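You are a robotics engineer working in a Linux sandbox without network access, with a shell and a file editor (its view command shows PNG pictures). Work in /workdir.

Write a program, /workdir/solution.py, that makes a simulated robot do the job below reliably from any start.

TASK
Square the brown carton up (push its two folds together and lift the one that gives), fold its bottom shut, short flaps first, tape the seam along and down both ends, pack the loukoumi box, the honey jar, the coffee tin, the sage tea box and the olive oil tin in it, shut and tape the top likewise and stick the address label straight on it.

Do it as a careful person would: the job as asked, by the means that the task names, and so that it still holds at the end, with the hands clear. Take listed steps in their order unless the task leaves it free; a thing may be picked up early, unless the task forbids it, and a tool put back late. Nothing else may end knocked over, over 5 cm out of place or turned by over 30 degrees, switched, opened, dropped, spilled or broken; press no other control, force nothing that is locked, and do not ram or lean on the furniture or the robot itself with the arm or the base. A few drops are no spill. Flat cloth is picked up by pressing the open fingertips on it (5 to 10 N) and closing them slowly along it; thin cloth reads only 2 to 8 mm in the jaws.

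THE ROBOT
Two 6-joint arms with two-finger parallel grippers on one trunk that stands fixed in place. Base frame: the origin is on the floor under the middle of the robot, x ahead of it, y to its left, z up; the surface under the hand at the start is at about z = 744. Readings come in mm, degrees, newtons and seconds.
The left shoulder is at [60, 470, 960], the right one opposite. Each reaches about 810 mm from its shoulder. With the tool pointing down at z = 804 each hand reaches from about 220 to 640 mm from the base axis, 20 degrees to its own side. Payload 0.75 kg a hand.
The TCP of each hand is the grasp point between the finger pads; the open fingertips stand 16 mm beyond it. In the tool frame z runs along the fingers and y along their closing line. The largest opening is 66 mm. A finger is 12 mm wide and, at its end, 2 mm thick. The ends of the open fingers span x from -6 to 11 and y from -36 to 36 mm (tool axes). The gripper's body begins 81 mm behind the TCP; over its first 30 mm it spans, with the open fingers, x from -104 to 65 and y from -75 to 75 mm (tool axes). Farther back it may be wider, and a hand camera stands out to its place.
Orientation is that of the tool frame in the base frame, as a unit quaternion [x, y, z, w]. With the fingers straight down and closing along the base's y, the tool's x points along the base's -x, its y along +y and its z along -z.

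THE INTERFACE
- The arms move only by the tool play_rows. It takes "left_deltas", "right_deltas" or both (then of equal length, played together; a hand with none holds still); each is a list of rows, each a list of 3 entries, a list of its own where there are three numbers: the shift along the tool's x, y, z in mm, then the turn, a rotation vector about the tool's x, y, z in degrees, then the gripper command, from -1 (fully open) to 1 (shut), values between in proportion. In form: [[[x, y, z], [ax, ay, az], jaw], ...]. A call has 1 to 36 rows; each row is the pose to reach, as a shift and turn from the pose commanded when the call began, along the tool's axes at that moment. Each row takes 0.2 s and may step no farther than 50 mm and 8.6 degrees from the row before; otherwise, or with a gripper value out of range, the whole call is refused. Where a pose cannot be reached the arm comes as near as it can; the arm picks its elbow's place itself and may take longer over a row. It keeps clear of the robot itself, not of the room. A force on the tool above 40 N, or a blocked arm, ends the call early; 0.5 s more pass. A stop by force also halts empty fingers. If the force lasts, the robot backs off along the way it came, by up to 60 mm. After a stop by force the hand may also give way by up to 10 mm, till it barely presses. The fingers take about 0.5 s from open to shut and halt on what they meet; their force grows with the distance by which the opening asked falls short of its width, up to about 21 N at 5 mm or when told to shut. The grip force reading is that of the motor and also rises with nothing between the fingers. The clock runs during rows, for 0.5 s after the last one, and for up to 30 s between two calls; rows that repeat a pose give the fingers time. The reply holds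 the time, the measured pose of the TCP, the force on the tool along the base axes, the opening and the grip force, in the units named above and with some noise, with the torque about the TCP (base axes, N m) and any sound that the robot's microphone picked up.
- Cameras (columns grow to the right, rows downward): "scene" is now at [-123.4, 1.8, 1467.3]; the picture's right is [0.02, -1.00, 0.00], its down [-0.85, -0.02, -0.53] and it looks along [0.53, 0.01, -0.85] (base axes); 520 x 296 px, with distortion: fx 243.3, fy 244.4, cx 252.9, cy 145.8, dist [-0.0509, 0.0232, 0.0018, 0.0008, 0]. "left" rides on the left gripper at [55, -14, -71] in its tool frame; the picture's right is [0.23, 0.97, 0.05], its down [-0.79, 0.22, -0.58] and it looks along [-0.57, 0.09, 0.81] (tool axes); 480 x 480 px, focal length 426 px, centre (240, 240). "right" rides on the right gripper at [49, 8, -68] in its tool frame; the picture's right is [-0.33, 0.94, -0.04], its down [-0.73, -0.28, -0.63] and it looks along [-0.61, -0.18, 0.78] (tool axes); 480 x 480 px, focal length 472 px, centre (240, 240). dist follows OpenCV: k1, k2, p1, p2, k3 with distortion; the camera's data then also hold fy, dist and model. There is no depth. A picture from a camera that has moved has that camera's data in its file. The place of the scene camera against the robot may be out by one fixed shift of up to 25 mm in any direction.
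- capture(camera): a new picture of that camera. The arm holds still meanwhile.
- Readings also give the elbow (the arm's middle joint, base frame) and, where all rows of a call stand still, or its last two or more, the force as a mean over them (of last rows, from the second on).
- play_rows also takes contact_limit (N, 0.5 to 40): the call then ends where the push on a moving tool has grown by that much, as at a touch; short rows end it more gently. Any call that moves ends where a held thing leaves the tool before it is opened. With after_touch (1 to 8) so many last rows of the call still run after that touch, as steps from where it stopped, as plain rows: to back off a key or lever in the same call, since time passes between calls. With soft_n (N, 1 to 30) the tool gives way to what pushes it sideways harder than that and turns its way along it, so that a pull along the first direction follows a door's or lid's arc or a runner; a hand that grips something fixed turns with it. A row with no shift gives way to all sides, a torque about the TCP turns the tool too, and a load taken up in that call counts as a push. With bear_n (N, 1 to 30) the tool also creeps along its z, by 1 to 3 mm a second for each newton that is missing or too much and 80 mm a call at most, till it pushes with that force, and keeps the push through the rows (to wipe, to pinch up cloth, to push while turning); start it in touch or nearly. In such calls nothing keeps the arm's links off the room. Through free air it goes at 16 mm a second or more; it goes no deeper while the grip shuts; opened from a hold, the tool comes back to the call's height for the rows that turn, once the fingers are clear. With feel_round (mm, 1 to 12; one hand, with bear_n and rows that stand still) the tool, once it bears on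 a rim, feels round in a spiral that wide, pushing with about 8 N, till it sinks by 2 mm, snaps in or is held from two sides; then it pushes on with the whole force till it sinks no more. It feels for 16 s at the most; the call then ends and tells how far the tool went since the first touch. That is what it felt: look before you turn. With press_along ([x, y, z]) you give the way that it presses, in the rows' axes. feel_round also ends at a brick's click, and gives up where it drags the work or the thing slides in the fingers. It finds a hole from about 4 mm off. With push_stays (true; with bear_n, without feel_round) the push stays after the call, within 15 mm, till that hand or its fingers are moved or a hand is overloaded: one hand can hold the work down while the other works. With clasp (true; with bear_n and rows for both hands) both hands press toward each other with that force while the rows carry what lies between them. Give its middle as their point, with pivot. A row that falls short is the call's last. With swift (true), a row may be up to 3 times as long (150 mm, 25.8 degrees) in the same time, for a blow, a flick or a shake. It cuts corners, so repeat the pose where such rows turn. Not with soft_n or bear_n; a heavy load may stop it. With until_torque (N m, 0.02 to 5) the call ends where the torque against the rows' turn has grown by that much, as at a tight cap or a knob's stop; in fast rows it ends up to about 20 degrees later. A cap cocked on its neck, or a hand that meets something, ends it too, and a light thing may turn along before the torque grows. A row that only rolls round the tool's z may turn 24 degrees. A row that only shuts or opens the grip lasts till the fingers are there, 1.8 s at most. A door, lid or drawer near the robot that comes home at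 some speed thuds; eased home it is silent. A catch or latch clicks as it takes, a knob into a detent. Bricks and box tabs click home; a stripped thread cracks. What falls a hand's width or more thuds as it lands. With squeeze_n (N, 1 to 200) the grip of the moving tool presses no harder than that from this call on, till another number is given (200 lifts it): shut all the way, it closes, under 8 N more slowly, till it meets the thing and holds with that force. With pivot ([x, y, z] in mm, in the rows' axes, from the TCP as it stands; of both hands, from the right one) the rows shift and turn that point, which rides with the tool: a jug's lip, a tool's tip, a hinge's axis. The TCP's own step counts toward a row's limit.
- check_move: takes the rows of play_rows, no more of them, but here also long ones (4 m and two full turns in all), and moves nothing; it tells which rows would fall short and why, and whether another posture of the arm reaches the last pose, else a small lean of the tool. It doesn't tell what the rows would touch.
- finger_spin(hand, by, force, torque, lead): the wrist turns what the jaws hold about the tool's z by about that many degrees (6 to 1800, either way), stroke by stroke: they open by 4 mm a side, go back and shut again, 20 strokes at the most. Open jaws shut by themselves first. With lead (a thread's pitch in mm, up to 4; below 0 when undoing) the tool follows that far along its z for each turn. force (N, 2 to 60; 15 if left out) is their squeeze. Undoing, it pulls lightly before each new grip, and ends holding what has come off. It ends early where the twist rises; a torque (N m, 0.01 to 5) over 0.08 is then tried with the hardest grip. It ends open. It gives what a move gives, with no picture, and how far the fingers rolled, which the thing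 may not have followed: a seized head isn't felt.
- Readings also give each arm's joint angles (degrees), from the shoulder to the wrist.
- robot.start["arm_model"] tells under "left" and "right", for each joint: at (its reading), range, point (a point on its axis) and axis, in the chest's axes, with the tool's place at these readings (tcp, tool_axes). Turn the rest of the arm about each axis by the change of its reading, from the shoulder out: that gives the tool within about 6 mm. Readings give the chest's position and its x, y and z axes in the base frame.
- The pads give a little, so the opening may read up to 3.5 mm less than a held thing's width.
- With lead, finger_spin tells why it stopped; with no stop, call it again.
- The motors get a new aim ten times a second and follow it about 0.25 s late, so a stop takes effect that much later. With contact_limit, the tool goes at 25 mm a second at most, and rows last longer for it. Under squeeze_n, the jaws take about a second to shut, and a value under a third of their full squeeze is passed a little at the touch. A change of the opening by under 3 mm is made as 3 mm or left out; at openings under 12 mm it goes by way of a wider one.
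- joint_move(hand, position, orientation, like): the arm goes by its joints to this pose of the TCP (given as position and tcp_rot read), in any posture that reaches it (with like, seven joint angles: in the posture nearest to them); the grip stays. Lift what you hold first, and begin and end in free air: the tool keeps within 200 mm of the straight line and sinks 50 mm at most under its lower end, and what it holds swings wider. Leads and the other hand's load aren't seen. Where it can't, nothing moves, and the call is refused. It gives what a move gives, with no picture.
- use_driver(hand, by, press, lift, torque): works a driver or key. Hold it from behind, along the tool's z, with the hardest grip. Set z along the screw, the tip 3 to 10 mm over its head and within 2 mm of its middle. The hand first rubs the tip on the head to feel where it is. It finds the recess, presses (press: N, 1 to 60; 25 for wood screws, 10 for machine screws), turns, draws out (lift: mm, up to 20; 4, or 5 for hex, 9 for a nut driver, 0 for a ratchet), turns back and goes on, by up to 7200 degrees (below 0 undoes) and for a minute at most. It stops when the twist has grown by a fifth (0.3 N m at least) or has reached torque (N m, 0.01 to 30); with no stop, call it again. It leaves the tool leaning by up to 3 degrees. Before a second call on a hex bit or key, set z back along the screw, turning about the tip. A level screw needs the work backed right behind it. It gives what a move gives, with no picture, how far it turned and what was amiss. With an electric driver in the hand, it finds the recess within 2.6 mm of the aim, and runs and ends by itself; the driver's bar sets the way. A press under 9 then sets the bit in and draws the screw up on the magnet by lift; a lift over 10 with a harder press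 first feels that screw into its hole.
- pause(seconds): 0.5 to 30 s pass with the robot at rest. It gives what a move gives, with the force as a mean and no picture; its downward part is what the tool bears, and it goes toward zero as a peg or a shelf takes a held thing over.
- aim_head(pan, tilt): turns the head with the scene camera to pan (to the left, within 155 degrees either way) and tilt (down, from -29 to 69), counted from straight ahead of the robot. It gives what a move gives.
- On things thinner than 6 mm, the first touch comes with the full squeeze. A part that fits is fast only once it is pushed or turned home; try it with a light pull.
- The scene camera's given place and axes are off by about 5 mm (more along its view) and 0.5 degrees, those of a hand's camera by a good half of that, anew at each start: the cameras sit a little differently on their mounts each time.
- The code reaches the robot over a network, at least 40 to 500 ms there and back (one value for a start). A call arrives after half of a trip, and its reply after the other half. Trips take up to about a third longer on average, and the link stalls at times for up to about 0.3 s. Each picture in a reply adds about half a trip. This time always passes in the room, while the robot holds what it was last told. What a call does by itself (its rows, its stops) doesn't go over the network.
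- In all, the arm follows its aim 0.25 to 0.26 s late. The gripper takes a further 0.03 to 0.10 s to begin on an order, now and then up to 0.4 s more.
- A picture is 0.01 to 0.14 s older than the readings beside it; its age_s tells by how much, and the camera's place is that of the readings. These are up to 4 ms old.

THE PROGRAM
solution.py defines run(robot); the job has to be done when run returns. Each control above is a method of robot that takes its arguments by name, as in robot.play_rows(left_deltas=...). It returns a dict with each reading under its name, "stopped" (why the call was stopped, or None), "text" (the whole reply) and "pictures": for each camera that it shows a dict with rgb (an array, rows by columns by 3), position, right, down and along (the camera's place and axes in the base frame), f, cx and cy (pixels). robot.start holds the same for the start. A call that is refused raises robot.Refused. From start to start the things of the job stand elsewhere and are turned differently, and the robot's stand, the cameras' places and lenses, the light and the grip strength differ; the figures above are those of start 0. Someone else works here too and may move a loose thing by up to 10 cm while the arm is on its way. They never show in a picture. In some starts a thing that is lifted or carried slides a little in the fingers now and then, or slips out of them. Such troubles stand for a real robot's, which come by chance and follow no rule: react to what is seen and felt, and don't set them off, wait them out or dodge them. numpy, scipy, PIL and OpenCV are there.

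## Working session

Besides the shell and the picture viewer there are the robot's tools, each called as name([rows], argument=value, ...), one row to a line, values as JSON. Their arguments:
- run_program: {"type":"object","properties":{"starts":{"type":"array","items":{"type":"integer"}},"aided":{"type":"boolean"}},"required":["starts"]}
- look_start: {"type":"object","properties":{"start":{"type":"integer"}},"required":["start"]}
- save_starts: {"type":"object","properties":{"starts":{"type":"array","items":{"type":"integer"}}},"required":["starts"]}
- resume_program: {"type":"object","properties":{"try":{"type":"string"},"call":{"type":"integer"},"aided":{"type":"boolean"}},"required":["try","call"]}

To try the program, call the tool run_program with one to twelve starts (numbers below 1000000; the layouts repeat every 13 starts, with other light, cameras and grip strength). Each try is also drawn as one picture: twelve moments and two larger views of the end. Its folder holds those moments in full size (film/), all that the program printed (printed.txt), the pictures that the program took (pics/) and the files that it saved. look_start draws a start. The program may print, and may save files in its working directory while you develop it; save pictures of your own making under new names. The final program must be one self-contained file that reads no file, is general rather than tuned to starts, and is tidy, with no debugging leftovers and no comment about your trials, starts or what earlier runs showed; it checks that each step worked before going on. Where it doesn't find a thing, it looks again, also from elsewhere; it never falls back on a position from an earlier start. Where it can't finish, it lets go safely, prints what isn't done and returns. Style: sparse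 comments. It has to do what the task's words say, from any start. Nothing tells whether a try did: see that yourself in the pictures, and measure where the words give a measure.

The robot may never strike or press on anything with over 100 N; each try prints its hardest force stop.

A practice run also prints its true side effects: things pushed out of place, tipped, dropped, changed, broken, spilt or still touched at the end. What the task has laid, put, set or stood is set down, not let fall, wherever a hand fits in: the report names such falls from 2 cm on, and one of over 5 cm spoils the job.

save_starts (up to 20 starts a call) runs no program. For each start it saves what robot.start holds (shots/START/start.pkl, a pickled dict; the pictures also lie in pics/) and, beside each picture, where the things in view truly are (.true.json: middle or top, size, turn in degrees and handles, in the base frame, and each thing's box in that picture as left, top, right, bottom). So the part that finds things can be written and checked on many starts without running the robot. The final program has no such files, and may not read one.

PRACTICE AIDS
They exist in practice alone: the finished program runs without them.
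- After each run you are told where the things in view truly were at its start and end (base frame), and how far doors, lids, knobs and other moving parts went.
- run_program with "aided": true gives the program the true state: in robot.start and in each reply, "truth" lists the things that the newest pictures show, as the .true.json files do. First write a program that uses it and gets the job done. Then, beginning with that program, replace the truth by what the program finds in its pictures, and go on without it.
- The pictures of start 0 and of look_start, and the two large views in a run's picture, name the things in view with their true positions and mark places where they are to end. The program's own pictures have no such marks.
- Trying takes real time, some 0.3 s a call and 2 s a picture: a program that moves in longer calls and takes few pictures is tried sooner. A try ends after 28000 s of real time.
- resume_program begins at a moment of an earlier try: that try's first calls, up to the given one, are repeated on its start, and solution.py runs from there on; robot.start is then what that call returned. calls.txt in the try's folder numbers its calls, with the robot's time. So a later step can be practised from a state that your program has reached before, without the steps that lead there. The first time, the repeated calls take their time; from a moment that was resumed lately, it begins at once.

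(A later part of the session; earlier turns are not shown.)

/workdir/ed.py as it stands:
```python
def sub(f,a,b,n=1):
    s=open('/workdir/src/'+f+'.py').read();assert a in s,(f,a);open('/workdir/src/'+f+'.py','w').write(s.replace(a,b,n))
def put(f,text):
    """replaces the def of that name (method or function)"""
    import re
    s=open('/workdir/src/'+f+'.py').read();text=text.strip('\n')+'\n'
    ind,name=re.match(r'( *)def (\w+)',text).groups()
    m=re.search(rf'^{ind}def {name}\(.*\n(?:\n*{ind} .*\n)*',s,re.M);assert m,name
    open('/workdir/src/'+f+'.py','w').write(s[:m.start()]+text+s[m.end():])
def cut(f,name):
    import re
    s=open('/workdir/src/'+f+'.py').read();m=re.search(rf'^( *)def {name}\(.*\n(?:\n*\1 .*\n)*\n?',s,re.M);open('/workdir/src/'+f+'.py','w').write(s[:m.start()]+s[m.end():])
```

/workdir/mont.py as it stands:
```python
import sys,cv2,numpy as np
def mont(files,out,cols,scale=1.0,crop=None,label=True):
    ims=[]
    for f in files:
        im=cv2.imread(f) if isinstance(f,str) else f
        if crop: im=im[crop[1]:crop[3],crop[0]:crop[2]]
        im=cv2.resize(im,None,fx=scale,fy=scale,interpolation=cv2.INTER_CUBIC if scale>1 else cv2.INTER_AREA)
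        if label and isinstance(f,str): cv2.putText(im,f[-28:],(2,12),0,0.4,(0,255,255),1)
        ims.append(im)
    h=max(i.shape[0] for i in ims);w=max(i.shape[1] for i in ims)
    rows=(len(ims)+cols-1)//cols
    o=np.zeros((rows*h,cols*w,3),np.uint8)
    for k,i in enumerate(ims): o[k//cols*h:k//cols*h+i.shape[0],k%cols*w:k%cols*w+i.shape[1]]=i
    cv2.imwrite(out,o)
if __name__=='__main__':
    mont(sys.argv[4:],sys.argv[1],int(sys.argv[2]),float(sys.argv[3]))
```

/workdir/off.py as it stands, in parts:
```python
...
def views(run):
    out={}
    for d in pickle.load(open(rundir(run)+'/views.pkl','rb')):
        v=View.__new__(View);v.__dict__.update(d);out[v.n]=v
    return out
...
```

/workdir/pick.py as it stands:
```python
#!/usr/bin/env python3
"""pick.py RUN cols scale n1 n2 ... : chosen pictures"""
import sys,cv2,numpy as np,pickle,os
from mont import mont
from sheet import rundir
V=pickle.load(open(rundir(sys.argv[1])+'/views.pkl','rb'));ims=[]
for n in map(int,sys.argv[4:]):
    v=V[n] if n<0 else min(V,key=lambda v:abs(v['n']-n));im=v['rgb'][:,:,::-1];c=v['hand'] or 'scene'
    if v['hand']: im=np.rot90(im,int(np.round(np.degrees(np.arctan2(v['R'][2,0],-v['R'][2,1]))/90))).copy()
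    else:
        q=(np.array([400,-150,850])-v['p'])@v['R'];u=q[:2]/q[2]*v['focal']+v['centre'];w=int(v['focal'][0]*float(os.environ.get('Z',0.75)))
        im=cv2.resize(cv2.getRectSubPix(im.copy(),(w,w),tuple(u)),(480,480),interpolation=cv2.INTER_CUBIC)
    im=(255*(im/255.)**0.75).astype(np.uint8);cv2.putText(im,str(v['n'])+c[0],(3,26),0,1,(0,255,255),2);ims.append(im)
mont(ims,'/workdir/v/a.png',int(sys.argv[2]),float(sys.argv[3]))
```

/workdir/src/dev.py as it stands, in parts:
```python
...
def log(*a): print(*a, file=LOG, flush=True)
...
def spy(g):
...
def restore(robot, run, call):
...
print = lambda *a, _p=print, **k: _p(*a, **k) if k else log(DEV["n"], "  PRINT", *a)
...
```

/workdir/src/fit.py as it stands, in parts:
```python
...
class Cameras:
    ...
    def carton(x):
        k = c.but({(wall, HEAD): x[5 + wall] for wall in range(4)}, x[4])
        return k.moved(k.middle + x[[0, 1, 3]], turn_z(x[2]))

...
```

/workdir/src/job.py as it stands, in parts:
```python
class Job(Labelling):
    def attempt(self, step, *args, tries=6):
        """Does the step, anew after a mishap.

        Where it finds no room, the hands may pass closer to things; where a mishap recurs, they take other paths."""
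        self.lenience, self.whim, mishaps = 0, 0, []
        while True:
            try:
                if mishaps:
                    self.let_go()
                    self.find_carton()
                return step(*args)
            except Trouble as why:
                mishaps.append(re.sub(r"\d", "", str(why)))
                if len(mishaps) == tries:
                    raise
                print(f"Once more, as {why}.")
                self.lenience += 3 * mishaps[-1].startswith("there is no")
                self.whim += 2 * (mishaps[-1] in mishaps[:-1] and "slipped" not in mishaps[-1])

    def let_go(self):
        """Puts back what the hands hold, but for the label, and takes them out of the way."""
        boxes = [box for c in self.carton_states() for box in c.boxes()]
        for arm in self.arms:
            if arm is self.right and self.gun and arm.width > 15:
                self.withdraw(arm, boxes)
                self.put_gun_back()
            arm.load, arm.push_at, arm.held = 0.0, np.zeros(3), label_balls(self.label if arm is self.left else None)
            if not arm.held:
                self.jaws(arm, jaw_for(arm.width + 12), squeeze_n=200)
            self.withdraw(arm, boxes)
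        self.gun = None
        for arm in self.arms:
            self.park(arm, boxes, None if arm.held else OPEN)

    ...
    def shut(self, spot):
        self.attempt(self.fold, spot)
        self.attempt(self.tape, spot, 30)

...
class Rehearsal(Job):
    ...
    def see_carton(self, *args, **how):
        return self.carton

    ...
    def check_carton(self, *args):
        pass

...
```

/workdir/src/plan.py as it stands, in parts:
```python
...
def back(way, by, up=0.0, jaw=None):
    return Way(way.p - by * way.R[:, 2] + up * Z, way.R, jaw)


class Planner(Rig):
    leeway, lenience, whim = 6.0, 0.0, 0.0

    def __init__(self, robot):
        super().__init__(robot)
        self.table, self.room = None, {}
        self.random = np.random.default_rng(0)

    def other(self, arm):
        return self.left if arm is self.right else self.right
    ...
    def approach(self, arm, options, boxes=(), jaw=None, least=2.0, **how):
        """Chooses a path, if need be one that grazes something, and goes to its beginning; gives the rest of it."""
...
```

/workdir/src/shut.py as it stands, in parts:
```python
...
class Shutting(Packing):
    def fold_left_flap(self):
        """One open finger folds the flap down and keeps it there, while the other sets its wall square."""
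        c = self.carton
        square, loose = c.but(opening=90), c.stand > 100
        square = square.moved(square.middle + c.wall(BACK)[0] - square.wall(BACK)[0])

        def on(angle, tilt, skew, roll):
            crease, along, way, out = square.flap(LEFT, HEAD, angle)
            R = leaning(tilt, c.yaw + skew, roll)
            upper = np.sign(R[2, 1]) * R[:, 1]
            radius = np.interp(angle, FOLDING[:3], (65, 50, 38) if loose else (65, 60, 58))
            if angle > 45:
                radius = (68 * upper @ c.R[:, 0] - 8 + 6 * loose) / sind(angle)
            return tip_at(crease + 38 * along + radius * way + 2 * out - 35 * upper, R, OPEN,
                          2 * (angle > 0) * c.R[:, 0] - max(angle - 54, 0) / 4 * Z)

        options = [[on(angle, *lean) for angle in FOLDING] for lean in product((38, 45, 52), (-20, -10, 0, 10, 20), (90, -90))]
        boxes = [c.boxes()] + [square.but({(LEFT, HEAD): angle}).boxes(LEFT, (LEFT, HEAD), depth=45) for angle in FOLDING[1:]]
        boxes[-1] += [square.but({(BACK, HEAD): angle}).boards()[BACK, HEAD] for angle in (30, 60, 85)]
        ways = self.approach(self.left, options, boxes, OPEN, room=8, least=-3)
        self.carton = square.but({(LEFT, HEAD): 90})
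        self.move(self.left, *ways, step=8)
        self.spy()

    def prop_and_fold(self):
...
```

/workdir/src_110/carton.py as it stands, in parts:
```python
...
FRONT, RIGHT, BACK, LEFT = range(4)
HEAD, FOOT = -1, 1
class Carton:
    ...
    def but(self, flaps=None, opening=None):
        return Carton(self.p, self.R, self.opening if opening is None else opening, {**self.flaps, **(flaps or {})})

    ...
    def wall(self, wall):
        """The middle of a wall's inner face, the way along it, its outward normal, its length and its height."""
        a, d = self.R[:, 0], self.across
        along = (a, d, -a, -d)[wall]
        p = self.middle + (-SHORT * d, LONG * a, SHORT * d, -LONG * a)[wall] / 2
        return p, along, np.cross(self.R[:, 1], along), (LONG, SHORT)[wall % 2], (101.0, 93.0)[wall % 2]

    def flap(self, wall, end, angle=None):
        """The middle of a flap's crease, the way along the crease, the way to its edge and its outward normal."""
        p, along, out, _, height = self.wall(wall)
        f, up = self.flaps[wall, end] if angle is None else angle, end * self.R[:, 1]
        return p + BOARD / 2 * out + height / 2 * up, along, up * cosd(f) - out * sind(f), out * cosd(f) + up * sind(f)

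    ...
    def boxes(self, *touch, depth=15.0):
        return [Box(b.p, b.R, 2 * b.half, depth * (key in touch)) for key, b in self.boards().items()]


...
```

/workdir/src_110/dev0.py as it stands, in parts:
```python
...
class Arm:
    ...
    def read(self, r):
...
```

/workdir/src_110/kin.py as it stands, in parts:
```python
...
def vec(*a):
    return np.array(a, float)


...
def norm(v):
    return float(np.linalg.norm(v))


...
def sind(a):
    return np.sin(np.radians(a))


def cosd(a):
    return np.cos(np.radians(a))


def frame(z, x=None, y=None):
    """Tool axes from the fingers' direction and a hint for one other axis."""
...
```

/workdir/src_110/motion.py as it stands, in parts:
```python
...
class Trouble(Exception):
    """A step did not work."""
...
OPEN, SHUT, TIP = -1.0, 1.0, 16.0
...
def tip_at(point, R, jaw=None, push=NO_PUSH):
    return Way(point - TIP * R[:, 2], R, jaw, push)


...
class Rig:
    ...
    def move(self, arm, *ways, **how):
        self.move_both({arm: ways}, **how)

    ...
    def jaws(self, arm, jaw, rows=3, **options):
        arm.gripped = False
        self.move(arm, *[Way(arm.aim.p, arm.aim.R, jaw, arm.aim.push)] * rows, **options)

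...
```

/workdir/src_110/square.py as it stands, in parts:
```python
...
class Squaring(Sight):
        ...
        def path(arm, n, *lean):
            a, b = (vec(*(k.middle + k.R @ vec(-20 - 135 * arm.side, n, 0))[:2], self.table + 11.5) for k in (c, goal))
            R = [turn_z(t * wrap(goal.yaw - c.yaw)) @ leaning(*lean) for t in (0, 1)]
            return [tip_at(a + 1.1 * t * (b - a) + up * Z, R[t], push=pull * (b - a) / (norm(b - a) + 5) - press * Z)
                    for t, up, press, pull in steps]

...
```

View /workdir/v/a.png

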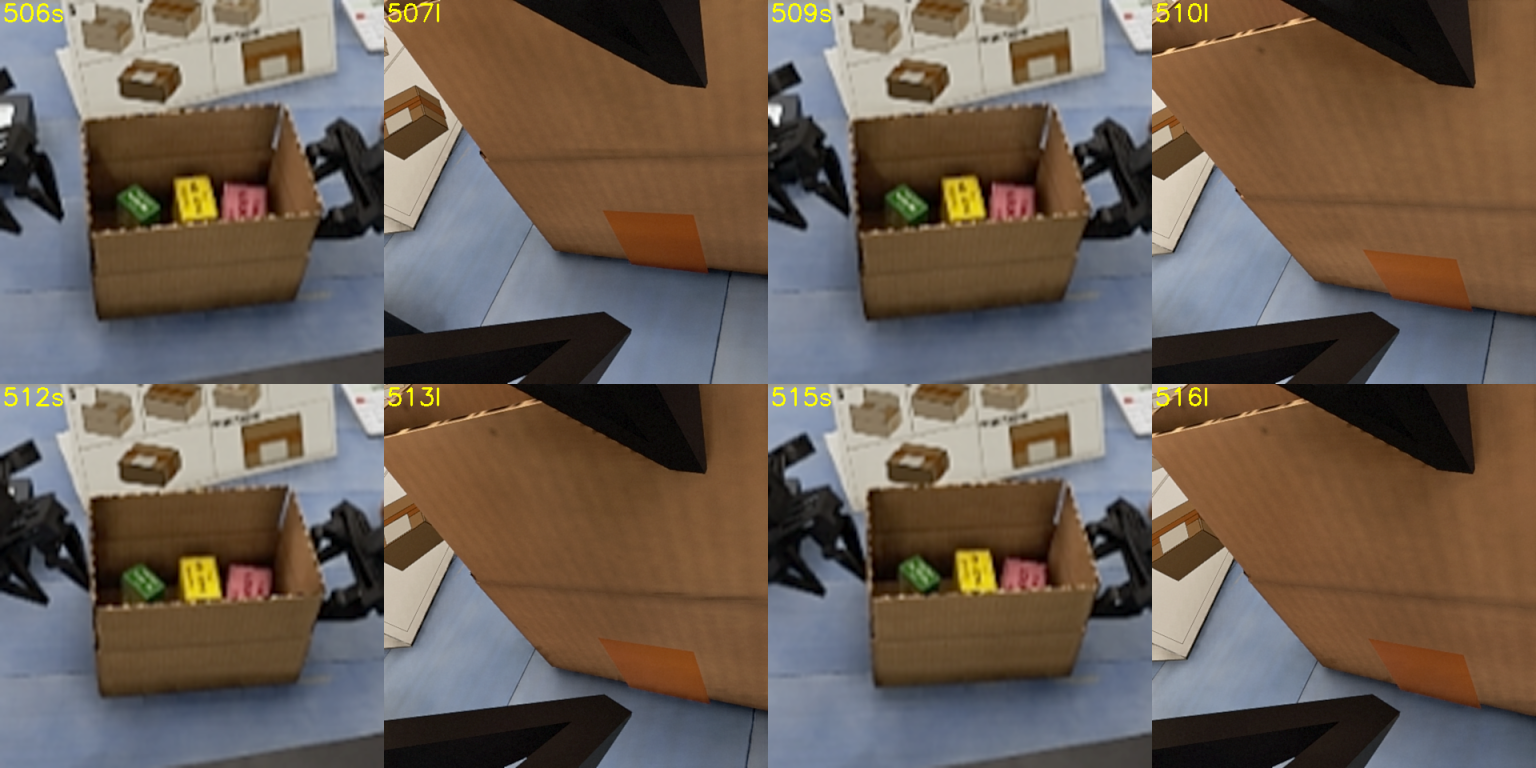

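```bash
cd /workdir && cat src/carton.py | sed -n 1,75p; cat > t1.py <<'E'
from off import *
import re
for d in sorted(glob.glob('runs/10[189]*')+glob.glob('runs/112*')):
    if not os.path.exists(d+'/views.pkl'): continue
    L=open(d+'/log.txt').read();V=pickle.load(open(d+'/views.pkl','rb'));out=[]
    marks=[(int(m[1]),m[2]) for m in re.finditer(r'^== (\d+) (fold_left_flap|stand_up|lay_over|pack loukoumi)',L,re.M)]
    seenfirst=False
    for n,w in marks:
        end='top' if seenfirst else 'bottom'
        if w=='stand_up' and not seenfirst: continue
        r=[]
        for k in ('front','back'):
            t=[v['truth'][f'brown carton {k} {end} flap']['now'] for v in V if v['n']<=n and f'brown carton {k} {end} flap' in v['truth']];r.append('%.1f'%t[-1] if t else '?')
        out.append(w[:5]+' '+' '.join(r));seenfirst|=w=='fold_left_flap'
    print(d[5:],' | '.join(out[:6]))
E
python3 t1.py
```

```text
# ---------------------------------------------------------------- the carton

LONG, SHORT, FLAP, BOARD = 240.0, 160.0, 81.0, 4.0
FRONT, RIGHT, BACK, LEFT = range(4)
HEAD, FOOT = -1, 1


class Carton:
    """p is the front wall's middle; the axes run to the right, from head to foot and toward the back wall.

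    The head is the end that is being worked on: first the bottom, then the top."""

    def __init__(self, p, R, opening, flaps=None):
        self.p, self.R, self.opening = np.asarray(p, float), R, opening
        self.flaps = dict(flaps or {(wall, end): 0.0 for wall in range(4) for end in (HEAD, FOOT)})

    def but(self, flaps=None, opening=None):
        return Carton(self.p, self.R, self.opening if opening is None else opening, {**self.flaps, **(flaps or {})})

    def folded(self, front, short, rear):
        return self.but({(wall, HEAD): angle for wall, angle in enumerate((front, short, rear, short))})

    def moved(self, middle, turn=np.eye(3)):
        return Carton(middle + turn @ (self.p - self.middle), turn @ self.R, self.opening, self.flaps)

    def half_turned(self):
        """The same carton, with its walls named from the other side."""
        return Carton(self.p + SHORT * self.across, self.R * [-1, 1, -1], self.opening,
                      {((wall + 2) % 4, end): f for (wall, end), f in self.flaps.items()})

    def upended(self):
        """The same carton, with its other end named the head."""
        return Carton(self.p + SHORT * self.across, self.R * [1, -1, -1], 180 - self.opening,
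                      {((2 - wall) % 4, -end): f for (wall, end), f in self.flaps.items()})

    @property
    def yaw(self):
        return heading(self.R[:, 0])

    @property
    def stand(self):
        """The height of its middle when it stands on its foot."""
        return 52.5 if self.flaps[FRONT, FOOT] > 45 else 131.5

    @property
    def lying(self):
        return abs(self.R[2, 1]) < 0.5

    @property
    def across(self):
        return self.R @ vec(cosd(self.opening), 0, sind(self.opening))

    @property
    def middle(self):
        return self.p + SHORT / 2 * self.across

    def wall(self, wall):
        """The middle of a wall's inner face, the way along it, its outward normal, its length and its height."""
        a, d = self.R[:, 0], self.across
        along = (a, d, -a, -d)[wall]
        p = self.middle + (-SHORT * d, LONG * a, SHORT * d, -LONG * a)[wall] / 2
        return p, along, np.cross(self.R[:, 1], along), (LONG, SHORT)[wall % 2], (101.0, 93.0)[wall % 2]

    def flap(self, wall, end, angle=None):
        """The middle of a flap's crease, the way along the crease, the way to its edge and its outward normal."""
        p, along, out, _, height = self.wall(wall)
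        f, up = self.flaps[wall, end] if angle is None else angle, end * self.R[:, 1]
        return p + BOARD / 2 * out + height / 2 * up, along, up * cosd(f) - out * sind(f), out * cosd(f) + up * sind(f)

    def boards(self):
        boards = {}
        for wall in range(4):
            p, along, out, length, height = self.wall(wall)
101_start39 fold_ -2.5 0.5 | lay_o 0.7 0.1 | stand 0.7 0.2 | pack  0.8 0.3 | pack  0.8 0.3 | fold_ -1.5 0.3
101_start43 fold_ -4.6 0.9 | lay_o 0.6 0.3 | stand 0.6 0.3 | pack  0.7 1.3 | fold_ -1.5 1.3
101_start46 fold_ -4.2 0.4 | lay_o 0.6 0.4 | stand 0.6 0.1 | pack  0.6 1.3 | fold_ -0.7 1.3
101_start48 fold_ -5.0 0.7 | lay_o -0.4 -0.5 | stand -0.4 -0.5 | pack  0.9 1.3 | fold_ -1.2 -1.5
101_start50 fold_ -3.6 0.2 | lay_o 0.1 0.4 | stand 0.1 0.1 | pack  0.9 0.7 | pack  0.9 0.7 | fold_ -1.4 0.7
101_start51 fold_ -3.5 -1.3 | lay_o 0.7 0.5 | stand 0.7 0.5 | pack  0.6 0.6 | pack  0.6 0.6 | fold_ -1.0 0.6
108_start170 fold_ -4.0 0.7 | lay_o 0.6 0.3 | stand 0.6 0.3 | pack  0.6 1.3 | fold_ -1.5 1.3
108_start174 
108_start175 fold_ -4.8 1.5 | lay_o 0.6 0.0 | stand 0.6 0.0 | pack  0.9 1.0 | fold_ -1.4 1.0
108_start177 fold_ -4.9 1.0 | lay_o 0.6 0.5 | stand 0.6 0.3 | pack  0.7 1.1 | pack  0.7 1.1 | fold_ -0.4 1.1
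108_start179 
108_start181 fold_ -3.8 -1.6 | lay_o 1.1 1.1 | stand 1.1 0.1 | pack  1.2 0.4 | fold_ -0.4 0.4
109_start171 fold_ -4.1 0.1 | lay_o 0.6 0.2 | stand 0.6 0.1 | pack  0.6 0.0
109_start174 fold_ -4.9 0.5 | lay_o 0.5 0.1 | stand 0.5 0.1 | pack  0.5 1.2 | fold_ -0.5 1.2
109_start176 fold_ -4.8 1.6
109_start178 fold_ -4.8 0.7 | lay_o 0.2 0.0 | stand 0.2 0.0 | pack  0.7 1.0 | fold_ -0.9 1.0
109_start179 fold_ -3.6 -0.2 | lay_o 0.4 0.6 | stand 0.4 0.5 | pack  0.5 1.3 | fold_ -1.5 1.3
109_start180 fold_ -3.5 0.5 | lay_o 0.8 0.5 | stand 0.8 0.5 | pack  0.8 0.3 | pack  0.8 0.3 | fold_ -1.5 0.3
112_start171 fold_ -4.0 0.3 | lay_o 0.6 0.4 | stand 0.6 0.4 | pack  1.1 0.4 | fold_ -1.1 0.4
112_start176 fold_ -4.4 1.3 | lay_o 0.7 0.9 | stand 0.7 0.6 | pack  0.2 1.1 | fold_ -0.6 1.1
112_start178 fold_ -5.0 0.5 | lay_o 0.8 4.4 | stand 0.8 4.2 | pack  0.7 4.1 | fold_ -1.1 2.9 | fold_ 1.3 3.7
112_start180 fold_ -5.6 0.0 | lay_o 0.4 0.6 | stand 0.4 0.3 | pack  0.9 0.3 | fold_ -1.0 0.3
112_start182 fold_ -2.4 -1.5 | lay_o 0.8 0.7 | stand 0.8 0.5 | pack  0.8 0.2 | fold_ -0.4 0.2
112_start183 fold_ -3.6 0.5 | lay_o 0.9 0.4 | stand 0.9 0.1 | pack  0.8 1.3 | pack  0.8 1.3 | fold_ -1.5 1.3
112_start184 fold_ -3.8 0.2 | lay_o 0.8 0.1 | stand 0.8 0.1 | pack  0.8 0.1 | fold_ -1.4 0.1
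112_start185 fold_ -3.8 0.8 | lay_o 0.6 0.5 | stand 0.6 0.4 | pack  0.5 0.8 | fold_ -0.4 0.8
```

```bash
cd /workdir && cat src/square.py; ./lr 112:178 61 160 165 | grep -v -e 'l p \[3[23][0-9] 4' -e 'r p \[3[23][0-9] -4' -e '0 of 1 ' -e 'of 270' | grep -e '==' -e ' C ' -e spy -e TROU -e dbg -e '!!'
```

```text
# ---------------------------------------------------------------- squaring up

# Opening, lift of the right fold and push between the folds.
UNFOLDING = [(2, 0, 0), *[(2, lift, 8) for lift in (0, 0.7, 1.4, 2.1, 2.8, 16)], (12, 0, 15), (17, 0, 15), (26, 0, 8),
             (38, 0, 4), (52, 0, 3), (66, 0, 3), (80, 0, 3), (90, 0, 2)]
GIVEN = 11


class Squaring(Sight):
    vigour = 0

    def plan_drag(self, goal):
        c = self.carton
        steps = [(0, 100, 0, 0), (0, 10, 0, 0), (0, 0, 7, 0), (0, 0, 7, 5), (1, 0, 7, 5), (1, 0, 7, 0), (1, 10, 0, 0), (1, 100, 0, 0)]

        def path(arm, n, *lean):
            a, b = (vec(*(k.middle + k.R @ vec(-20 - 135 * arm.side, n, 0))[:2], self.table + 11.5) for k in (c, goal))
            R = [turn_z(t * wrap(goal.yaw - c.yaw)) @ leaning(*lean) for t in (0, 1)]
            return [tip_at(a + 1.1 * t * (b - a) + up * Z, R[t], push=pull * (b - a) / (norm(b - a) + 5) - press * Z)
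                    for t, up, press, pull in steps]

        kinds = grid((0, -35, -90), (0, 20, 40, 55), range(0, 360, 30), (0, 180))
        return {arm: self.choose(arm, [path(arm, *kind) for kind in kinds], touched(c.boxes(), 40), 66,
                                 kinds @ [-0.03, 0.05, 0, 0], least=-2, mate=False) for arm in self.arms}

    def drag(self, goal):
        """Slides the flat carton under the fingertips of both hands."""
        paths = self.start_both(self.plan_drag(goal), self.carton.boxes(), OPEN)
        self.check_carton()
        self.debug("goal", goal.middle, goal.yaw)
        self.move_both(paths, step=6, turn=2)
        self.carton = goal
        self.see_carton(0.1)

    def plan_unfolding(self):
        """The fingers rest on the table so that their corners meet the folds at the height of the creases."""
        c, plans, vigour = self.carton, [], self.vigour
        a, b, _ = c.R.T

        def stage(slide, opening):
            k = c.but(opening=opening)
            return k.moved(k.middle + np.interp(opening, (50, 88), (0, slide)) * a)

        def stop(n, slide, lean, rise, opening, lift, push, out=0, up=0):
            tilt, rise = np.interp(opening, (50, 88), (25 + lean / 12, 46)), np.interp(opening, (50, 80), (0, rise))
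            at = stage(slide, opening).p - (123 + 0.7 * out - rise * cosd(opening) / sind(opening)) * a + n * b
            up += 9 * sind(tilt) - 1 + rise
            return tip_at(vec(*at[:2], self.table + up), rot(a, lean) @ leaning(tilt, c.yaw), jaw_for(2),
                          (push + vigour * (push > 10)) * a - 5 * (push > 5) * Z)

        def ram(n, slide, tilt, roll, skew, opening, lift, push, out=0, up=0, press=0):
            p, along, *_ = stage(slide, opening).wall(RIGHT)
            R, gape = leaning(tilt, c.yaw + 180 + skew, roll), 8.1 / sind(tilt) - 4 + 5 * (opening > 45)
            at = p + 80 * along + n * b + (out + 8 * abs(sind(skew))) * a + (lift + up - 2) * Z
            return tip_at(at - (gape / 2 + 2) * np.sign(R[2, 1]) * R[:, 1], R, jaw_for(gape),
                          -(push + vigour * (push > 10)) * a - press * Z)

        steps = [(2, 0, 0, 9, 95), (2, 0, 0, 9, 22), (2, 0, 0, 9), *UNFOLDING]
        if c.opening > 10:
            steps = [(max(opening, c.opening), 0, min(push, 5), *rest) for opening, _, push, *rest in steps]
        stops, rams = grid((0, 12, 24), (25, 60)), grid((35, 29), (90, -90), (0, -18, 18, -35, 35))
        for n, slide in product((-30, 0, 30), (50, 0)):
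            boxes = [touched(stage(slide, s[0]).boxes(), 50) for s in steps]
            with suppress(Trouble):
                left = self.choose(self.left, [[stop(n, slide, *kind, *s) for s in steps] for kind in stops], boxes, 2,
                                   stops @ [0.05, 0.02], room=8, mate=False)
                merit = self.rating[0] + 0.3 * min(left[1][:3 + GIVEN, 2].min() - 60, 0)
                options = [[ram(n, slide, *kind, *s) for s in steps + [(93, 0, 2, 0, 0, 15)]] for kind in rams]
                right = self.choose(self.right, options, boxes + boxes[-1:], 14, np.abs(rams - [35, 0, 0]) @ [0.3, 0, 0.1],
                                    room=8, mate=False)
                plans.append((merit + self.rating[0], {self.left: left, self.right: right}))
        expect(plans, "there is no room to push the carton's folds together")
        return max(plans, key=lambda plan: plan[0])[1]

    def feel_table(self, ways):
        """How far above each hand's way its fingertips meet the table."""
        heights, found = {arm: [99, 99] for arm in ways}, {}
        for up in range(6, -13, -2):
            paths = {arm: [back(way, 0, up)] for arm, way in ways.items() if arm not in found}
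            if not paths:
                break
            self.move_both(paths, step=4)
            for arm in paths:
                heights[arm].append(arm.tip[2] - ways[arm].p[2] - TIP * ways[arm].R[2, 2])
                if heights[arm][-1] > max(up + 4, heights[arm][-3] - 1.2):
                    found[arm] = heights[arm][-1]
        self.debug("table", *[10 * vec(*heights[arm][2:], found.get(arm, 99)) for arm in ways])
        return {arm: found.get(arm, 0.0) for arm in ways}

    def unfold(self):
        c, plans = self.carton, self.plan_unfolding()
        paths = self.start_both(plans, c.boxes(), jaw_for(16))
        self.check_carton()
        self.move_both({arm: ways[:1] for arm, ways in paths.items()}, step=12, free=True)
        raised = self.feel_table({arm: ways[1] for arm, ways in paths.items()})
        paths = {arm: [Way(w.p + (raised[arm] - 1 - 0.5 * arm.side) * Z, w.R, w.jaw, w.push) for w in ways]
                 for arm, ways in paths.items()}
        self.move_both({arm: ways[:3] for arm, ways in paths.items()}, step=4)
        self.move_both({arm: ways[3:2 + GIVEN] for arm, ways in paths.items()}, step=4)
        try:
            self.carton = c.but(opening=max(c.opening, UNFOLDING[GIVEN - 1][0]))
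            expect(self.see_carton(4).opening > 25, "the carton's folds do not give")
        except Trouble:
            self.carton, self.vigour = c, self.vigour + 4
            self.move_both({arm: [Way(w.p, w.R, push=0.4 * w.push) for w in ways[GIVEN:6:-1]] +
                            [back(ways[7], by, up, jaw_for(40)) for by, up in ((0, 8), (25, 8), (30, 70))] for arm, ways in paths.items()}, step=6)
            raise
        self.move_both({arm: ways[2 + GIVEN:] for arm, ways in paths.items()}, step=6)
        fold = self.left.tip + 3 * c.R[:, 0]
        self.carton = Carton(c.p + ((fold - c.p) @ c.R[:, 0] + 120) * c.R[:, 0], c.R, 93)
        self.spy()
        left, a = self.left.aim, c.R[:, 0]
        self.move(self.left, *[Way(left.p - out * a + up * Z, left.R) for out, up in ((10, 0), (32, 2), (45, 70))], step=6)
        self.spy()
        self.see_carton(4)

    def lock(self):
        """Bends in the left short flap, which keeps the walls from springing back."""
        c, arm = self.carton, self.left
        steps = [(-35, 62), (0, 58), (35, 62), (58, 68), (78, 72), (45, 62), (10, 62), (-35, 62)]

        def on(angle, radius, height, tilt, skew, roll):
            crease, _, way, out = c.flap(LEFT, HEAD, angle)
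            return tip_at(crease + radius * way + 3 * out + height * Z, leaning(tilt, c.yaw + skew, roll),
                          push=-max(0, angle - 30) / 25 * out)

        options = [[on(*step, *kind) for step in steps]
                   for kind in product((10, 40), (82, 68, 54, 42), (0, 15, 30, 45), range(0, 360, 45))]
        boxes = [c.but({(LEFT, HEAD): max(angle, 38 * (k > 4))}).boxes(LEFT, (LEFT, HEAD), depth=65) for k, (angle, _) in enumerate(steps)]
        self.move(arm, *self.approach(arm, options, boxes, SHUT, room=8, least=0), step=8)
        self.spy()
        self.move(self.right, *[back(self.right.aim, by, up) for by, up in ((0, 6), (40, -15), (110, -15))], step=6)
        self.carton = c.but({(LEFT, HEAD): 36}, 81)
        expect(self.see_carton(5).opening > 68, "the carton does not stay square")
 found 7 off 3 3 0 worst 0 1 3 C (0 0 1) y0.1 o0 H[0 0 0 0]
== 61 square_up 194s
== 61 drag 208s
 dbg still 77 249 3 -3 0
 dbg goal 392 -207 738 -93
 C 68 (392 -202 738) y-90 t0 o2 H[0 0 0 0] 0.81/310 err (2 -2 0) y-0.7 o0 H[0 nan 0 0]
== 68 drag 239s
 dbg still 94 249 1 0 0
 dbg goal 392 -202 738 -93
 C 76 (393 -203 738) y-92 t0 o2 H[0 0 0 0] 0.84/393 err (0 0 0) y0.2 o0 H[0 nan 0 0]
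== 76 unfold 255s
 dbg still 88 326 2 -1 -1
 dbg table 76 61 41 28 36 36 68 44 29 26 25 25
90 TROUBLE see_carton the carton is not as expected
 C 90 (394 -186 784) y-92 t0 o38 H[0 0 0 0] 0.39/300 0.38/299 err (-8 4 1) y0.3 o36 H[0 0 0 0]
== 92 let_go 293s
 C 104 (393 -186 738) y-92 t0 o2 H[10 3 -2 -1] 0.89/715 0.91/752 err (0 0 2) y-0.3 o0 H[nan nan -2 nan]
== 104 square_up 314s
== 104 drag 318s
 dbg still 93 308 0 0 0
 dbg goal 393 -206 738 -92
 C 112 (398 -210 738) y-93 t0 o2 H[10 3 -2 -1] 0.92/501 err (-1 -1 1) y-0.3 o0 H[10 nan -2 -1]
== 112 unfold 338s
 dbg still 96 337 0 1 0
 dbg table 96 115 91 91 52 36 32 31 28 28
 C 126 (399 -197 738) y-95 t0 o3 H[9 3 -2 -1] 0.47/364 0.81/466 err (-1 -1 1) y-0.3 o1 H[9 3 -2 -1]
128 TROUBLE unfold the carton's folds do not give
== 128 let_go 366s
 C 139 (396 -193 738) y-91 t0 o2 H[10 3 -2 -1] 0.91/753 0.91/759 err (-1 0 2) y-0.2 o0 H[nan nan -2 nan]
== 139 square_up 386s
== 139 unfold 388s
 dbg still 93 362 0 0 0
 dbg table 78 53 37 23 14 14 14 70 49 42 30 25 23 23
 C 155 (393 -176 786) y-92 t0 o40 H[4 4 -2 -2] 0.83/273 err (-4 0 2) y-0.0 o2 H[4 4 -2 -2]
 spy 157 (396 -154 828) y-92 t7 o99 H[0 0 0 0] tips -108 -29 -82 | 118 -27 77 F 0 1 2 | -6 -6 20
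 spy 159 (396 -152 814) y-92 t0 o93 H[0 0 0 0] tips -158 -30 16 | 126 -27 77 F 8 -8 -6 | -5 -2 19
```

```bash
cd /workdir && for d in runs/09[7-9]_* runs/1[01]*; do [ -f $d/log.txt ] && n=$(grep -c '^== .* unfold' $d/log.txt) && echo -n "${d#runs/}:$n "; done | sed 's/_start/:/g'; echo; Q=1 ./lr 112:178 76 92 | grep -v '^8[1-5]'; Q=1 ./lr 109:178 68 100 | sed -n '/unfold/,/ C /p' | grep -e chose -e table -e ' C ' -e ' [lr] p' | sed -n '1,4p;$p' ;  Q=1 ./lr 109:178 68 100 | sed -n '/dbg table/,/ C /p' ; Z=0.9 python3 pick.py 112:178 4 0.8 88 89 90 101
```

```text
097:13:3 097:20:2 097:22:4 097:23:1 098:27:1 098:31:1 098:34:1 098:37:1 099:27:1 099:29:4 099:32:1 099:34:1 101:39:1 101:43:1 101:46:1 101:48:1 101:50:1 101:51:1 103:162:1 103:168:1 108:170:2 108:175:1 108:177:1 108:181:1 109:171:1 109:174:1 109:176:1 109:178:1 109:179:1 109:180:1 112:171:1 112:176:1 112:178:3 112:180:1 112:182:1 112:183:1 112:184:1 112:185:1 
 C 76 (393 -203 738) y-92 t0 o2 H[0 0 0 0] 0.84/393 err (0 0 0) y0.2 o0 H[0 nan 0 0]
== 76 unfold 255s
 chose l 1 of 6 score -4.6 gap 6.8 tilt 46 toward -92 [45 39 95 73 34 -107]
77 l p [371 14 840] e [-1.1 -0.2 -3 ] q [49 37 81 24 48 -53] F [9 -11 -5] w 15.9
 chose r 0 of 20 score -1.8 gap 9.7 tilt 35 toward 88 [20 5 125 48 46 -10]
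78 r p [355 -425 842] e [0.5 0.3 0.4] q [-10 11 133 37 53 -42] F [8 -1 -6] w 15.7
 dbg still 88 326 2 -1 -1
80 l p [369 16 765] e [-2.8 1.8 -4.2] q [49 45 83 29 39 -59] F [-4 3 4] w 1.7
80 r p [354 -426 768] e [-0.6 -0.6 -0.7] q [-11 25 133 46 43 -56] F [-6 -0 5] w 9.5
 dbg table 76 61 41 28 36 36 68 44 29 26 25 25
86 l p [377 7 753] e [5 -1 3.2] q [49 47 81 30 38 -60] F [-7 9 3] w 1.7
86 r p [356 -426 750] e [1.1 -9.6 1 ] q [-11 29 132 50 42 -61] F [-0 -12 9] w 9.3
87 l p [380 8 753] e [8.1 0.5 3.6] q [49 48 80 29 38 -60] F [-3 11 8] w 2.2
87 r p [362 -398 844] e [5.8 -15.1 1.8] q [-5 10 133 41 49 -39] F [-3 -14 -3] w 7.6
90 TROUBLE see_carton the carton is not as expected
 C 90 (394 -186 784) y-92 t0 o38 H[0 0 0 0] 0.39/300 0.38/299 err (-8 4 1) y0.3 o36 H[0 0 0 0]
91 l p [375 18 833] e [2.3 -2.4 2.7] q [49 37 83 25 46 -55] F [0 -2 -6] w 40.5
91 r p [355 -432 830] e [1 0.4 0.2] q [-12 13 133 38 52 -45] F [-0 2 -7] w 40.2
92 l p [375 19 849] e [2.3 -2.1 1.8] q [49 35 82 24 48 -54] F [1 -2 -7] w 40.5
92 r p [355 -434 847] e [1.3 -0.1 0.8] q [-12 10 132 36 55 -42] F [-0 1 -7] w 40.2
== 92 let_go 293s
 chose l 1 of 6 score -3.4 gap 9.5 tilt 46 toward -92 [45 39 96 74 33 -107]
77 l p [369 13 841] e [-0.6 0.4 -1.7] q [50 36 82 24 47 -52] F [9 -10 -4] w 15.9
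 chose r 0 of 20 score -2.9 gap 6.8 tilt 35 toward 88 [20 5 125 47 46 -11]
78 r p [357 -426 843] e [1.1 0.9 1.5] q [-11 11 132 37 54 -42] F [6 -1 -2] w 15.7
 C 91 (395 -189 783) y-93 t0 o38 H[-1 0 0 0] 0.81/289 err (0 -1 0) y0.1 o0 H[-1 0 0 0]
 dbg table 66 47 53 27 17 17 17 59 52 34 29 25 25
87 l p [375 6 750] e [5 -0.3 2.4] q [50 47 81 30 37 -59] F [-8 8 4] w 1.7
87 r p [357 -427 750] e [1.2 -9.1 1 ] q [-11 29 132 50 42 -60] F [-1 -11 12] w 9.3
88 l p [374 5 749] e [4.4 -1.8 1.7] q [50 48 81 29 37 -59] F [0 5 1] w 1.8
88 r p [358 -387 843] e [0.8 -3 0.9] q [-3 10 133 41 50 -39] F [1 -7 -3] w 8.8
 C 91 (395 -189 783) y-93 t0 o38 H[-1 0 0 0] 0.81/289 err (0 -1 0) y0.1 o0 H[-1 0 0 0]
```

View /workdir/v/a.png

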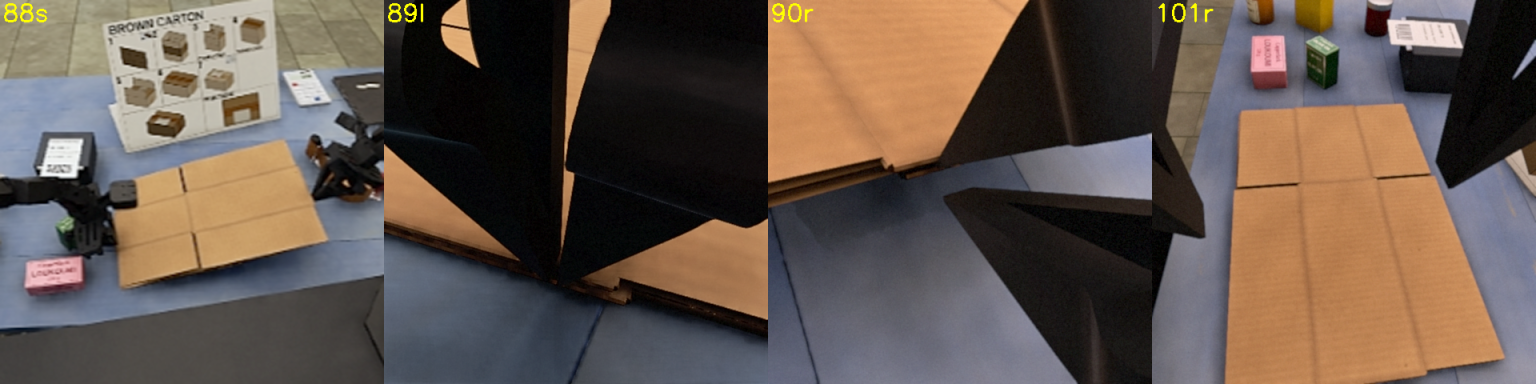

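```bash
cd /workdir && python3 - <<'E'
from ed import *
sub('square','vigour = 0','vigour = 2')
sub('shut','''        self.carton = square.but({(LEFT, HEAD): 90})
        self.move(self.left, *ways, step=8)
        self.spy()
''','''        self.move(self.left, *ways[:2], step=8)
        if norm(self.left.p - self.left.aim.p) > 24:
            self.move(self.left, ways[0], back(ways[0], 30), step=8)
            raise Trouble("the left flap does not fold")
        self.carton, self.guesses = square.but({(LEFT, HEAD): 90}), [c.but({(LEFT, HEAD): angle}) for angle in (5, 40)]
        self.move(self.left, *ways[2:], step=8)
        self.spy()

    def spread_flap(self, wall):
        """Bends a long flap outward, so that the short ones can pass it."""
        c, arm, a = self.carton, self.right, self.carton.R[:, 0]

        def hold(angle, radius, slant, flip):
            crease, _, way, out = c.flap(wall, HEAD, angle)
            return tip_at(crease + 30 * a + radius * way, frame(-cosd(slant) * way - sind(slant) * a, y=flip * out))

        now = c.flaps[wall, HEAD]
        options = [[hold(*step, *kind) for step in ((now, 115), (now, 45), (-14, 45), (-5, 45), (-5, 125))]
                   for kind in product((0, 15, 30), (1, -1))]
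        ways = self.approach(arm, options, [c.boxes()] + [[]] * 4, OPEN, room=8)
        self.check_carton()
        self.move(arm, ways[0], step=10)
        self.jaws(arm, SHUT, 4)
        self.move(arm, ways[1], ways[1], ways[2], turn=3)
        self.jaws(arm, OPEN)
        self.move(arm, ways[3])
        self.carton = c.but({(wall, HEAD): -4})
        self.see_carton()
''')
sub('shut','''        c = self.carton
        p, _, out, *_ = c.wall(RIGHT)''','''        for wall in (FRONT, BACK):
            if self.carton.flaps[wall, HEAD] > (0.5 if self.mishaps and self.carton.stand < 100 else 2.5):
                self.spread_flap(wall)
        c = self.carton
        p, _, out, *_ = c.wall(RIGHT)''')
s=open('src/job.py').read()
a=s.index('        self.lenience, self.whim, mishaps');b=s.index('    def let_go')
s=s[:a]+s[a:b].replace("self.lenience, self.whim, mishaps = 0, 0, []","mishaps = self.mishaps = []\n        self.lenience = self.whim = 0")+s[b:]
open('src/job.py','w').write(s)
sub('plan','leeway, lenience, whim = 6.0, 0.0, 0.0','leeway, lenience, whim, mishaps = 6.0, 0.0, 0.0, ()')
E
cat > e2.py <<'E'
def main(robot):
    g=restore(robot,'112_start178',503)
    g.move(g.right, back(g.right.aim,30,0), back(g.right.aim,40,70))
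    g.shut(vec(390,-150,760))
    return g
E
./mk e2.py
```

```text
(no output)
```

resume_program(try="runs/112_start178", call=503, aided=true)

```text
start 178: the program ran to its end; ended at 1434 s after 151 calls; force stops 0; side effects: none; picture: runs/114_start178/film.png
truly, at the start (base frame, mm): brown carton middle [413.0, -163.0, 732.0], turned -124.0 degrees; loukoumi box middle [318.0, 124.0, 748.0], turned -92.0 degrees; brown carton inside top [375.0, -139.0, 814.0], turned -124.0 degrees; honey jar middle [311.0, 305.0, 764.0], turned -83.0 degrees; coffee tin middle [536.0, 244.0, 764.0], turned 155.0 degrees; sage tea box middle [414.0, 277.0, 767.0], turned 136.0 degrees; olive oil tin middle [404.0, 88.0, 764.0], turned -55.0 degrees; address label middle [573.0, 97.0, 805.0], turned -100.0 degrees; brown carton left bottom flap middle [362.0, -81.0, 739.0], turned to 0.0 degrees (shut 90.0, open 0.0); brown carton front bottom flap middle [336.0, -113.0, 732.0], turned to 0.0 degrees (shut 90.0, open 0.0); brown carton left wall middle [435.0, -130.0, 739.0], turned to 2.0 degrees (shut 90.0, open 0.0); brown carton back bottom flap middle [248.0, -246.0, 742.0], turned to 0.0 degrees (shut 90.0, open 0.0); brown carton back wall middle [324.0, -296.0, 742.0], turned to 178.0 degrees (shut 90.0, open 0.0); brown carton left top flap middle [508.0, -178.0, 739.0], turned to 0.0 degrees (shut 90.0, open 0.0); brown carton front top flap middle [489.0, -214.0, 732.0], turned to 0.0 degrees (shut 90.0, open 0.0); brown carton back top flap middle [400.0, -347.0, 742.0], turned to 0.0 degrees (shut 90.0, open 0.0)
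truly, at the end (base frame, mm): brown carton middle [312.0, -153.0, 783.0], turned 89.0 degrees; address label middle [573.0, 97.0, 805.0], turned -100.0 degrees; brown carton right top flap middle [395.0, -72.0, 829.0], turned to 90.0 degrees (shut 90.0, open 0.0); brown carton right wall middle [395.0, -32.0, 783.0], turned to 89.7 degrees (shut 90.0, open 0.0); brown carton left top flap middle [393.0, -235.0, 829.0], turned to 90.0 degrees (shut 90.0, open 0.0); brown carton left wall middle [393.0, -275.0, 783.0], turned to 89.7 degrees (shut 90.0, open 0.0); brown carton back top flap middle [435.0, -154.0, 833.0], turned to 90.3 degrees (shut 90.0, open 0.0); brown carton front top flap middle [353.0, -154.0, 833.0], turned to 90.3 degrees (shut 90.0, open 0.0); brown carton back wall middle [476.0, -154.0, 783.0], turned to 90.3 degrees (shut 90.0, open 0.0); red tape gun middle [435.0, -580.0, 759.0], turned 54.0 degrees; label feeder middle [599.0, 92.0, 768.0], turned -100.0 degrees; leaflet middle [757.0, -242.0, 863.0], turned -82.0 degrees
truly, parts that move: brown carton left bottom flap turns from 90 (shut) to 0 (open) degrees: 0 at the start, 0 to 89.9 on the way, 89.8 at the end; brown carton front bottom flap turns from 90 (shut) to 0 (open) degrees: 0 at the start, 0 to 90.2 on the way, 90 at the end; brown carton left wall turns from 90 (shut) to 0 (open) degrees: 2 at the start, 2 to 89.7 on the way, 89.7 at the end; brown carton back bottom flap turns from 90 (shut) to 0 (open) degrees: 0 at the start, 0 to 90.2 on the way, 90 at the end; brown carton back wall turns from 90 (shut) to 0 (open) degrees: 178 at the start, 90.3 to 178 on the way, 90.3 at the end; brown carton left top flap turns from 90 (shut) to 0 (open) degrees: 0 at the start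, 0 to 98.2 on the way, 90 at the end; brown carton front top flap turns from 90 (shut) to 0 (open) degrees: 0 at the start, -1.1 to 90.3 on the way, 90.3 at the end; brown carton back top flap turns from 90 (shut) to 0 (open) degrees: 0 at the start, -3.6 to 90.3 on the way, 90.3 at the end
```

```bash
cd /workdir && ./lr 114:178 500 600 | grep -e ' C ' -e '==' -e TROU -e spy -e FAIL -e '^52[0-9] l' -e conf| cut -c1-110; echo; Q=1 ./lr 112:183 298 304 175; echo;  Q=1 ./lr 112:184 386 460 175 | grep -A8 '== .* draw_out' | grep -v -e '0 of 1' -e 'r p'
```

```text
== 504 shut 390 -150 760 4s
== 504 fold_flaps 4s
 C 514 (391 -150 783) y-93 t0 o90 H[-2 1 -1 3] 0.80/439 err (-1 0 0) y-0.2 o0 H[-1 1 0 2]
== 517 fold_left_flap 28s
520 l p [373 -31 813] e [1.4 2.5 -3.1] F [0 2 10] w 66.0
 spy 521 (392 -149 783) y-93 t0 o90 H[-1 0 nan 107] tips -108 -18 -28 | 131 -8 -2 F 0 2 10 | -6 -3 6
 C 525 (391 -150 783) y-93 t0 o90 H[-2 2 -1 90] 0.87/370 err (-1 0 0) y-0.2 o-0 H[-1 2 0 -17]
 spy 530 (392 -149 783) y-93 t0 o90 H[-1 98 -1 107] tips -108 -17 -28 | 65 -46 61 F 1 0 10 | 2 1 14
 spy 533 (392 -149 783) y-93 t0 o90 H[-1 90 90 107] tips -108 -17 -28 | 64 -61 0 F 1 0 10 | -4 0 17
 C 540 (391 -149 783) y-93 t0 o90 H[-2 90 90 90] 0.89/388 err (-1 0 0) y0.2 o-0 H[-1 0 0 0]
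 spy 545 (392 -149 783) y-93 t0 o90 H[-1 98 90 90] tips -82 -52 33 | 75 -48 -67 F 1 0 18 | -2 -2 18
 spy 548 (397 -151 783) y-91 t0 o90 H[90 90 90 90] tips -82 -52 33 | 66 -59 -8 F 1 0 16 | 4 6 11
 C 552 (396 -151 783) y-91 t0 o90 H[46 78 54 80] 0.92/583 err (-1 0 0) y-0.3 o-0 H[0 -9 3 -8]
== 552 lay_strip 143s
 conf 556 2 0 0 0.46/136 true -2 -5 -3
563 TROUBLE see_gun the tape gun is not in the hand as expected
== 563 let_go 166s
 C 581 (397 -151 783) y-91 t0 o90 H[45 79 49 81] 0.93/837 0.93/850 err (0 0 -1) y-0.1 o0 H[-1 -8 -2 nan]
== 581 lay_strip 213s
 conf 584 1 -1 0 0.45/138 true -4 -6 -3
591 TROUBLE see_gun the tape gun is not in the hand as expected
== 591 let_go 234s

 T 298 loukoumi box 327 147 750 0.86/71 err 0 0 -1 tilt 0
 chose r 1 of 4 score -14.1 gap 14.3 tilt 35 toward -42 [41 32 113 -53 45 93]
299 r p [324 151 840] e [-3 3.2 4.9] q [67 57 46 1 48 -6] F [-5 -13 2] w 65.9
 dbg still 83 181 -1 -1 0
301 r p [327 148 798] e [-0.2 0.6 2.7] q [67 60 48 1 42 -7] F [0 3 3] w 65.9
 conf 302 1 3 0 0.97/102 true 0 0 1
303 r p [329 149 760] e [0.6 -0.8 -0.5] q [67 65 45 1 41 -7] F [-7 -16 4] w 65.9
304 r p [328 151 761] e [0.3 1.1 0.6] q [67 65 45 2 41 -7] F [2 4 2] w 52.2
304 TROUBLE pack a place is out of the right hand's reach

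== 386 draw_out 1113s
 chose l 70 of 96 score -19.1 gap -3.4 tilt 32 toward -2 [56 52 48 -29 63 40]
388 l p [506 37 882] e [-2.1 -1.6 2.4] q [51 46 58 -27 59 40] F [-9 11 1] w 65.9
391 l p [508 39 830] e [-0.5 0.9 0.5] q [50 50 61 -29 53 44] F [1 -3 4] w 65.9
392 l p [509 35 829] e [0.6 -3.1 24.6] q [51 51 61 -31 53 47] F [-16 11 27] w 65.9
393 l p [509 35 829] e [0.8 -3.7 24.3] q [51 51 61 -32 52 48] F [-12 7 27] w 65.9
393 TROUBLE draw_out missed the sage tea box
--
== 407 draw_out 1168s
 chose l 70 of 96 score -19.1 gap -3.4 tilt 32 toward -2 [56 52 48 -29 63 40]
408 l p [504 36 878] e [-4.1 -2.3 -1.6] q [51 47 58 -27 59 41] F [-10 11 0] w 65.9
411 l p [507 41 830] e [-0.8 1.9 -0.2] q [50 50 61 -29 53 44] F [-1 -0 6] w 65.9
412 !! stopped in row 4 (left hand):  at 40 N
412 l p [507 38 829] e [-0.9 -0.6 24.3] q [51 50 61 -30 53 46] F [-5 6 -1] w 65.9
412 TROUBLE draw_out the arm was stopped in row 4 (left hand):  at 40 N
 in lou(70 15) y74 t0 z5 hon(-71 -41) y60 t0 z5 cof(8 -41) y17 t0 z1
== 413 let_go 1178s
--
== 428 draw_out 1211s
 chose l 70 of 96 score -19.1 gap -3.4 tilt 32 toward -2 [56 52 48 -29 63 40]
429 l p [507 37 878] e [-1.2 -1.2 -2.3] q [51 47 58 -27 59 40] F [-10 12 1] w 65.9
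432 l p [508 38 830] e [-0.1 -0.2 0.3] q [51 50 61 -29 53 44] F [0 -1 5] w 65.9
433 l p [510 35 830] e [1.8 -3.3 24.8] q [51 51 61 -31 52 47] F [-15 10 26] w 65.9
434 l p [510 35 830] e [1.9 -3.3 24.7] q [51 51 62 -32 52 47] F [-12 5 28] w 65.9
434 TROUBLE draw_out missed the sage tea box
 in lou(70 15) y74 t0 z5 hon(-71 -41) y60 t0 z5 cof(8 -41) y17 t0 z1
== 435 let_go 1229s
--
== 448 draw_out 1261s
 chose l 67 of 96 score -21.8 gap -3.9 tilt 32 toward -2 [56 54 43 -28 65 39]
449 l p [515 35 881] e [-1.5 -0.6 0.7] q [50 48 55 -26 61 39] F [-10 11 1] w 65.9
452 l p [518 36 834] e [1.9 0.4 4 ] q [50 52 57 -29 55 42] F [-2 -0 8] w 65.9
453 l p [510 28 803] e [-5.9 -7.1 -2.2] q [51 55 58 -30 52 44] F [-4 3 5] w 65.7
454 l p [515 36 798] e [-0.9 0.7 -7.1] q [50 55 58 -30 52 45] F [1 -4 4] w 39.9
455 l p [492 -7 803] e [1.2 1.4 -4.1] q [55 60 46 -29 60 46] F [-11 15 2] w 39.8
456 l p [492 -7 803] e [1.2 1.4 -4.1] q [55 60 46 -29 60 46] F [-1 2 2] w 65.8
457 l p [494 -8 883] e [2.5 -0.4 3.5] q [55 55 42 -26 68 40] F [1 -1 -5] w 65.8
```

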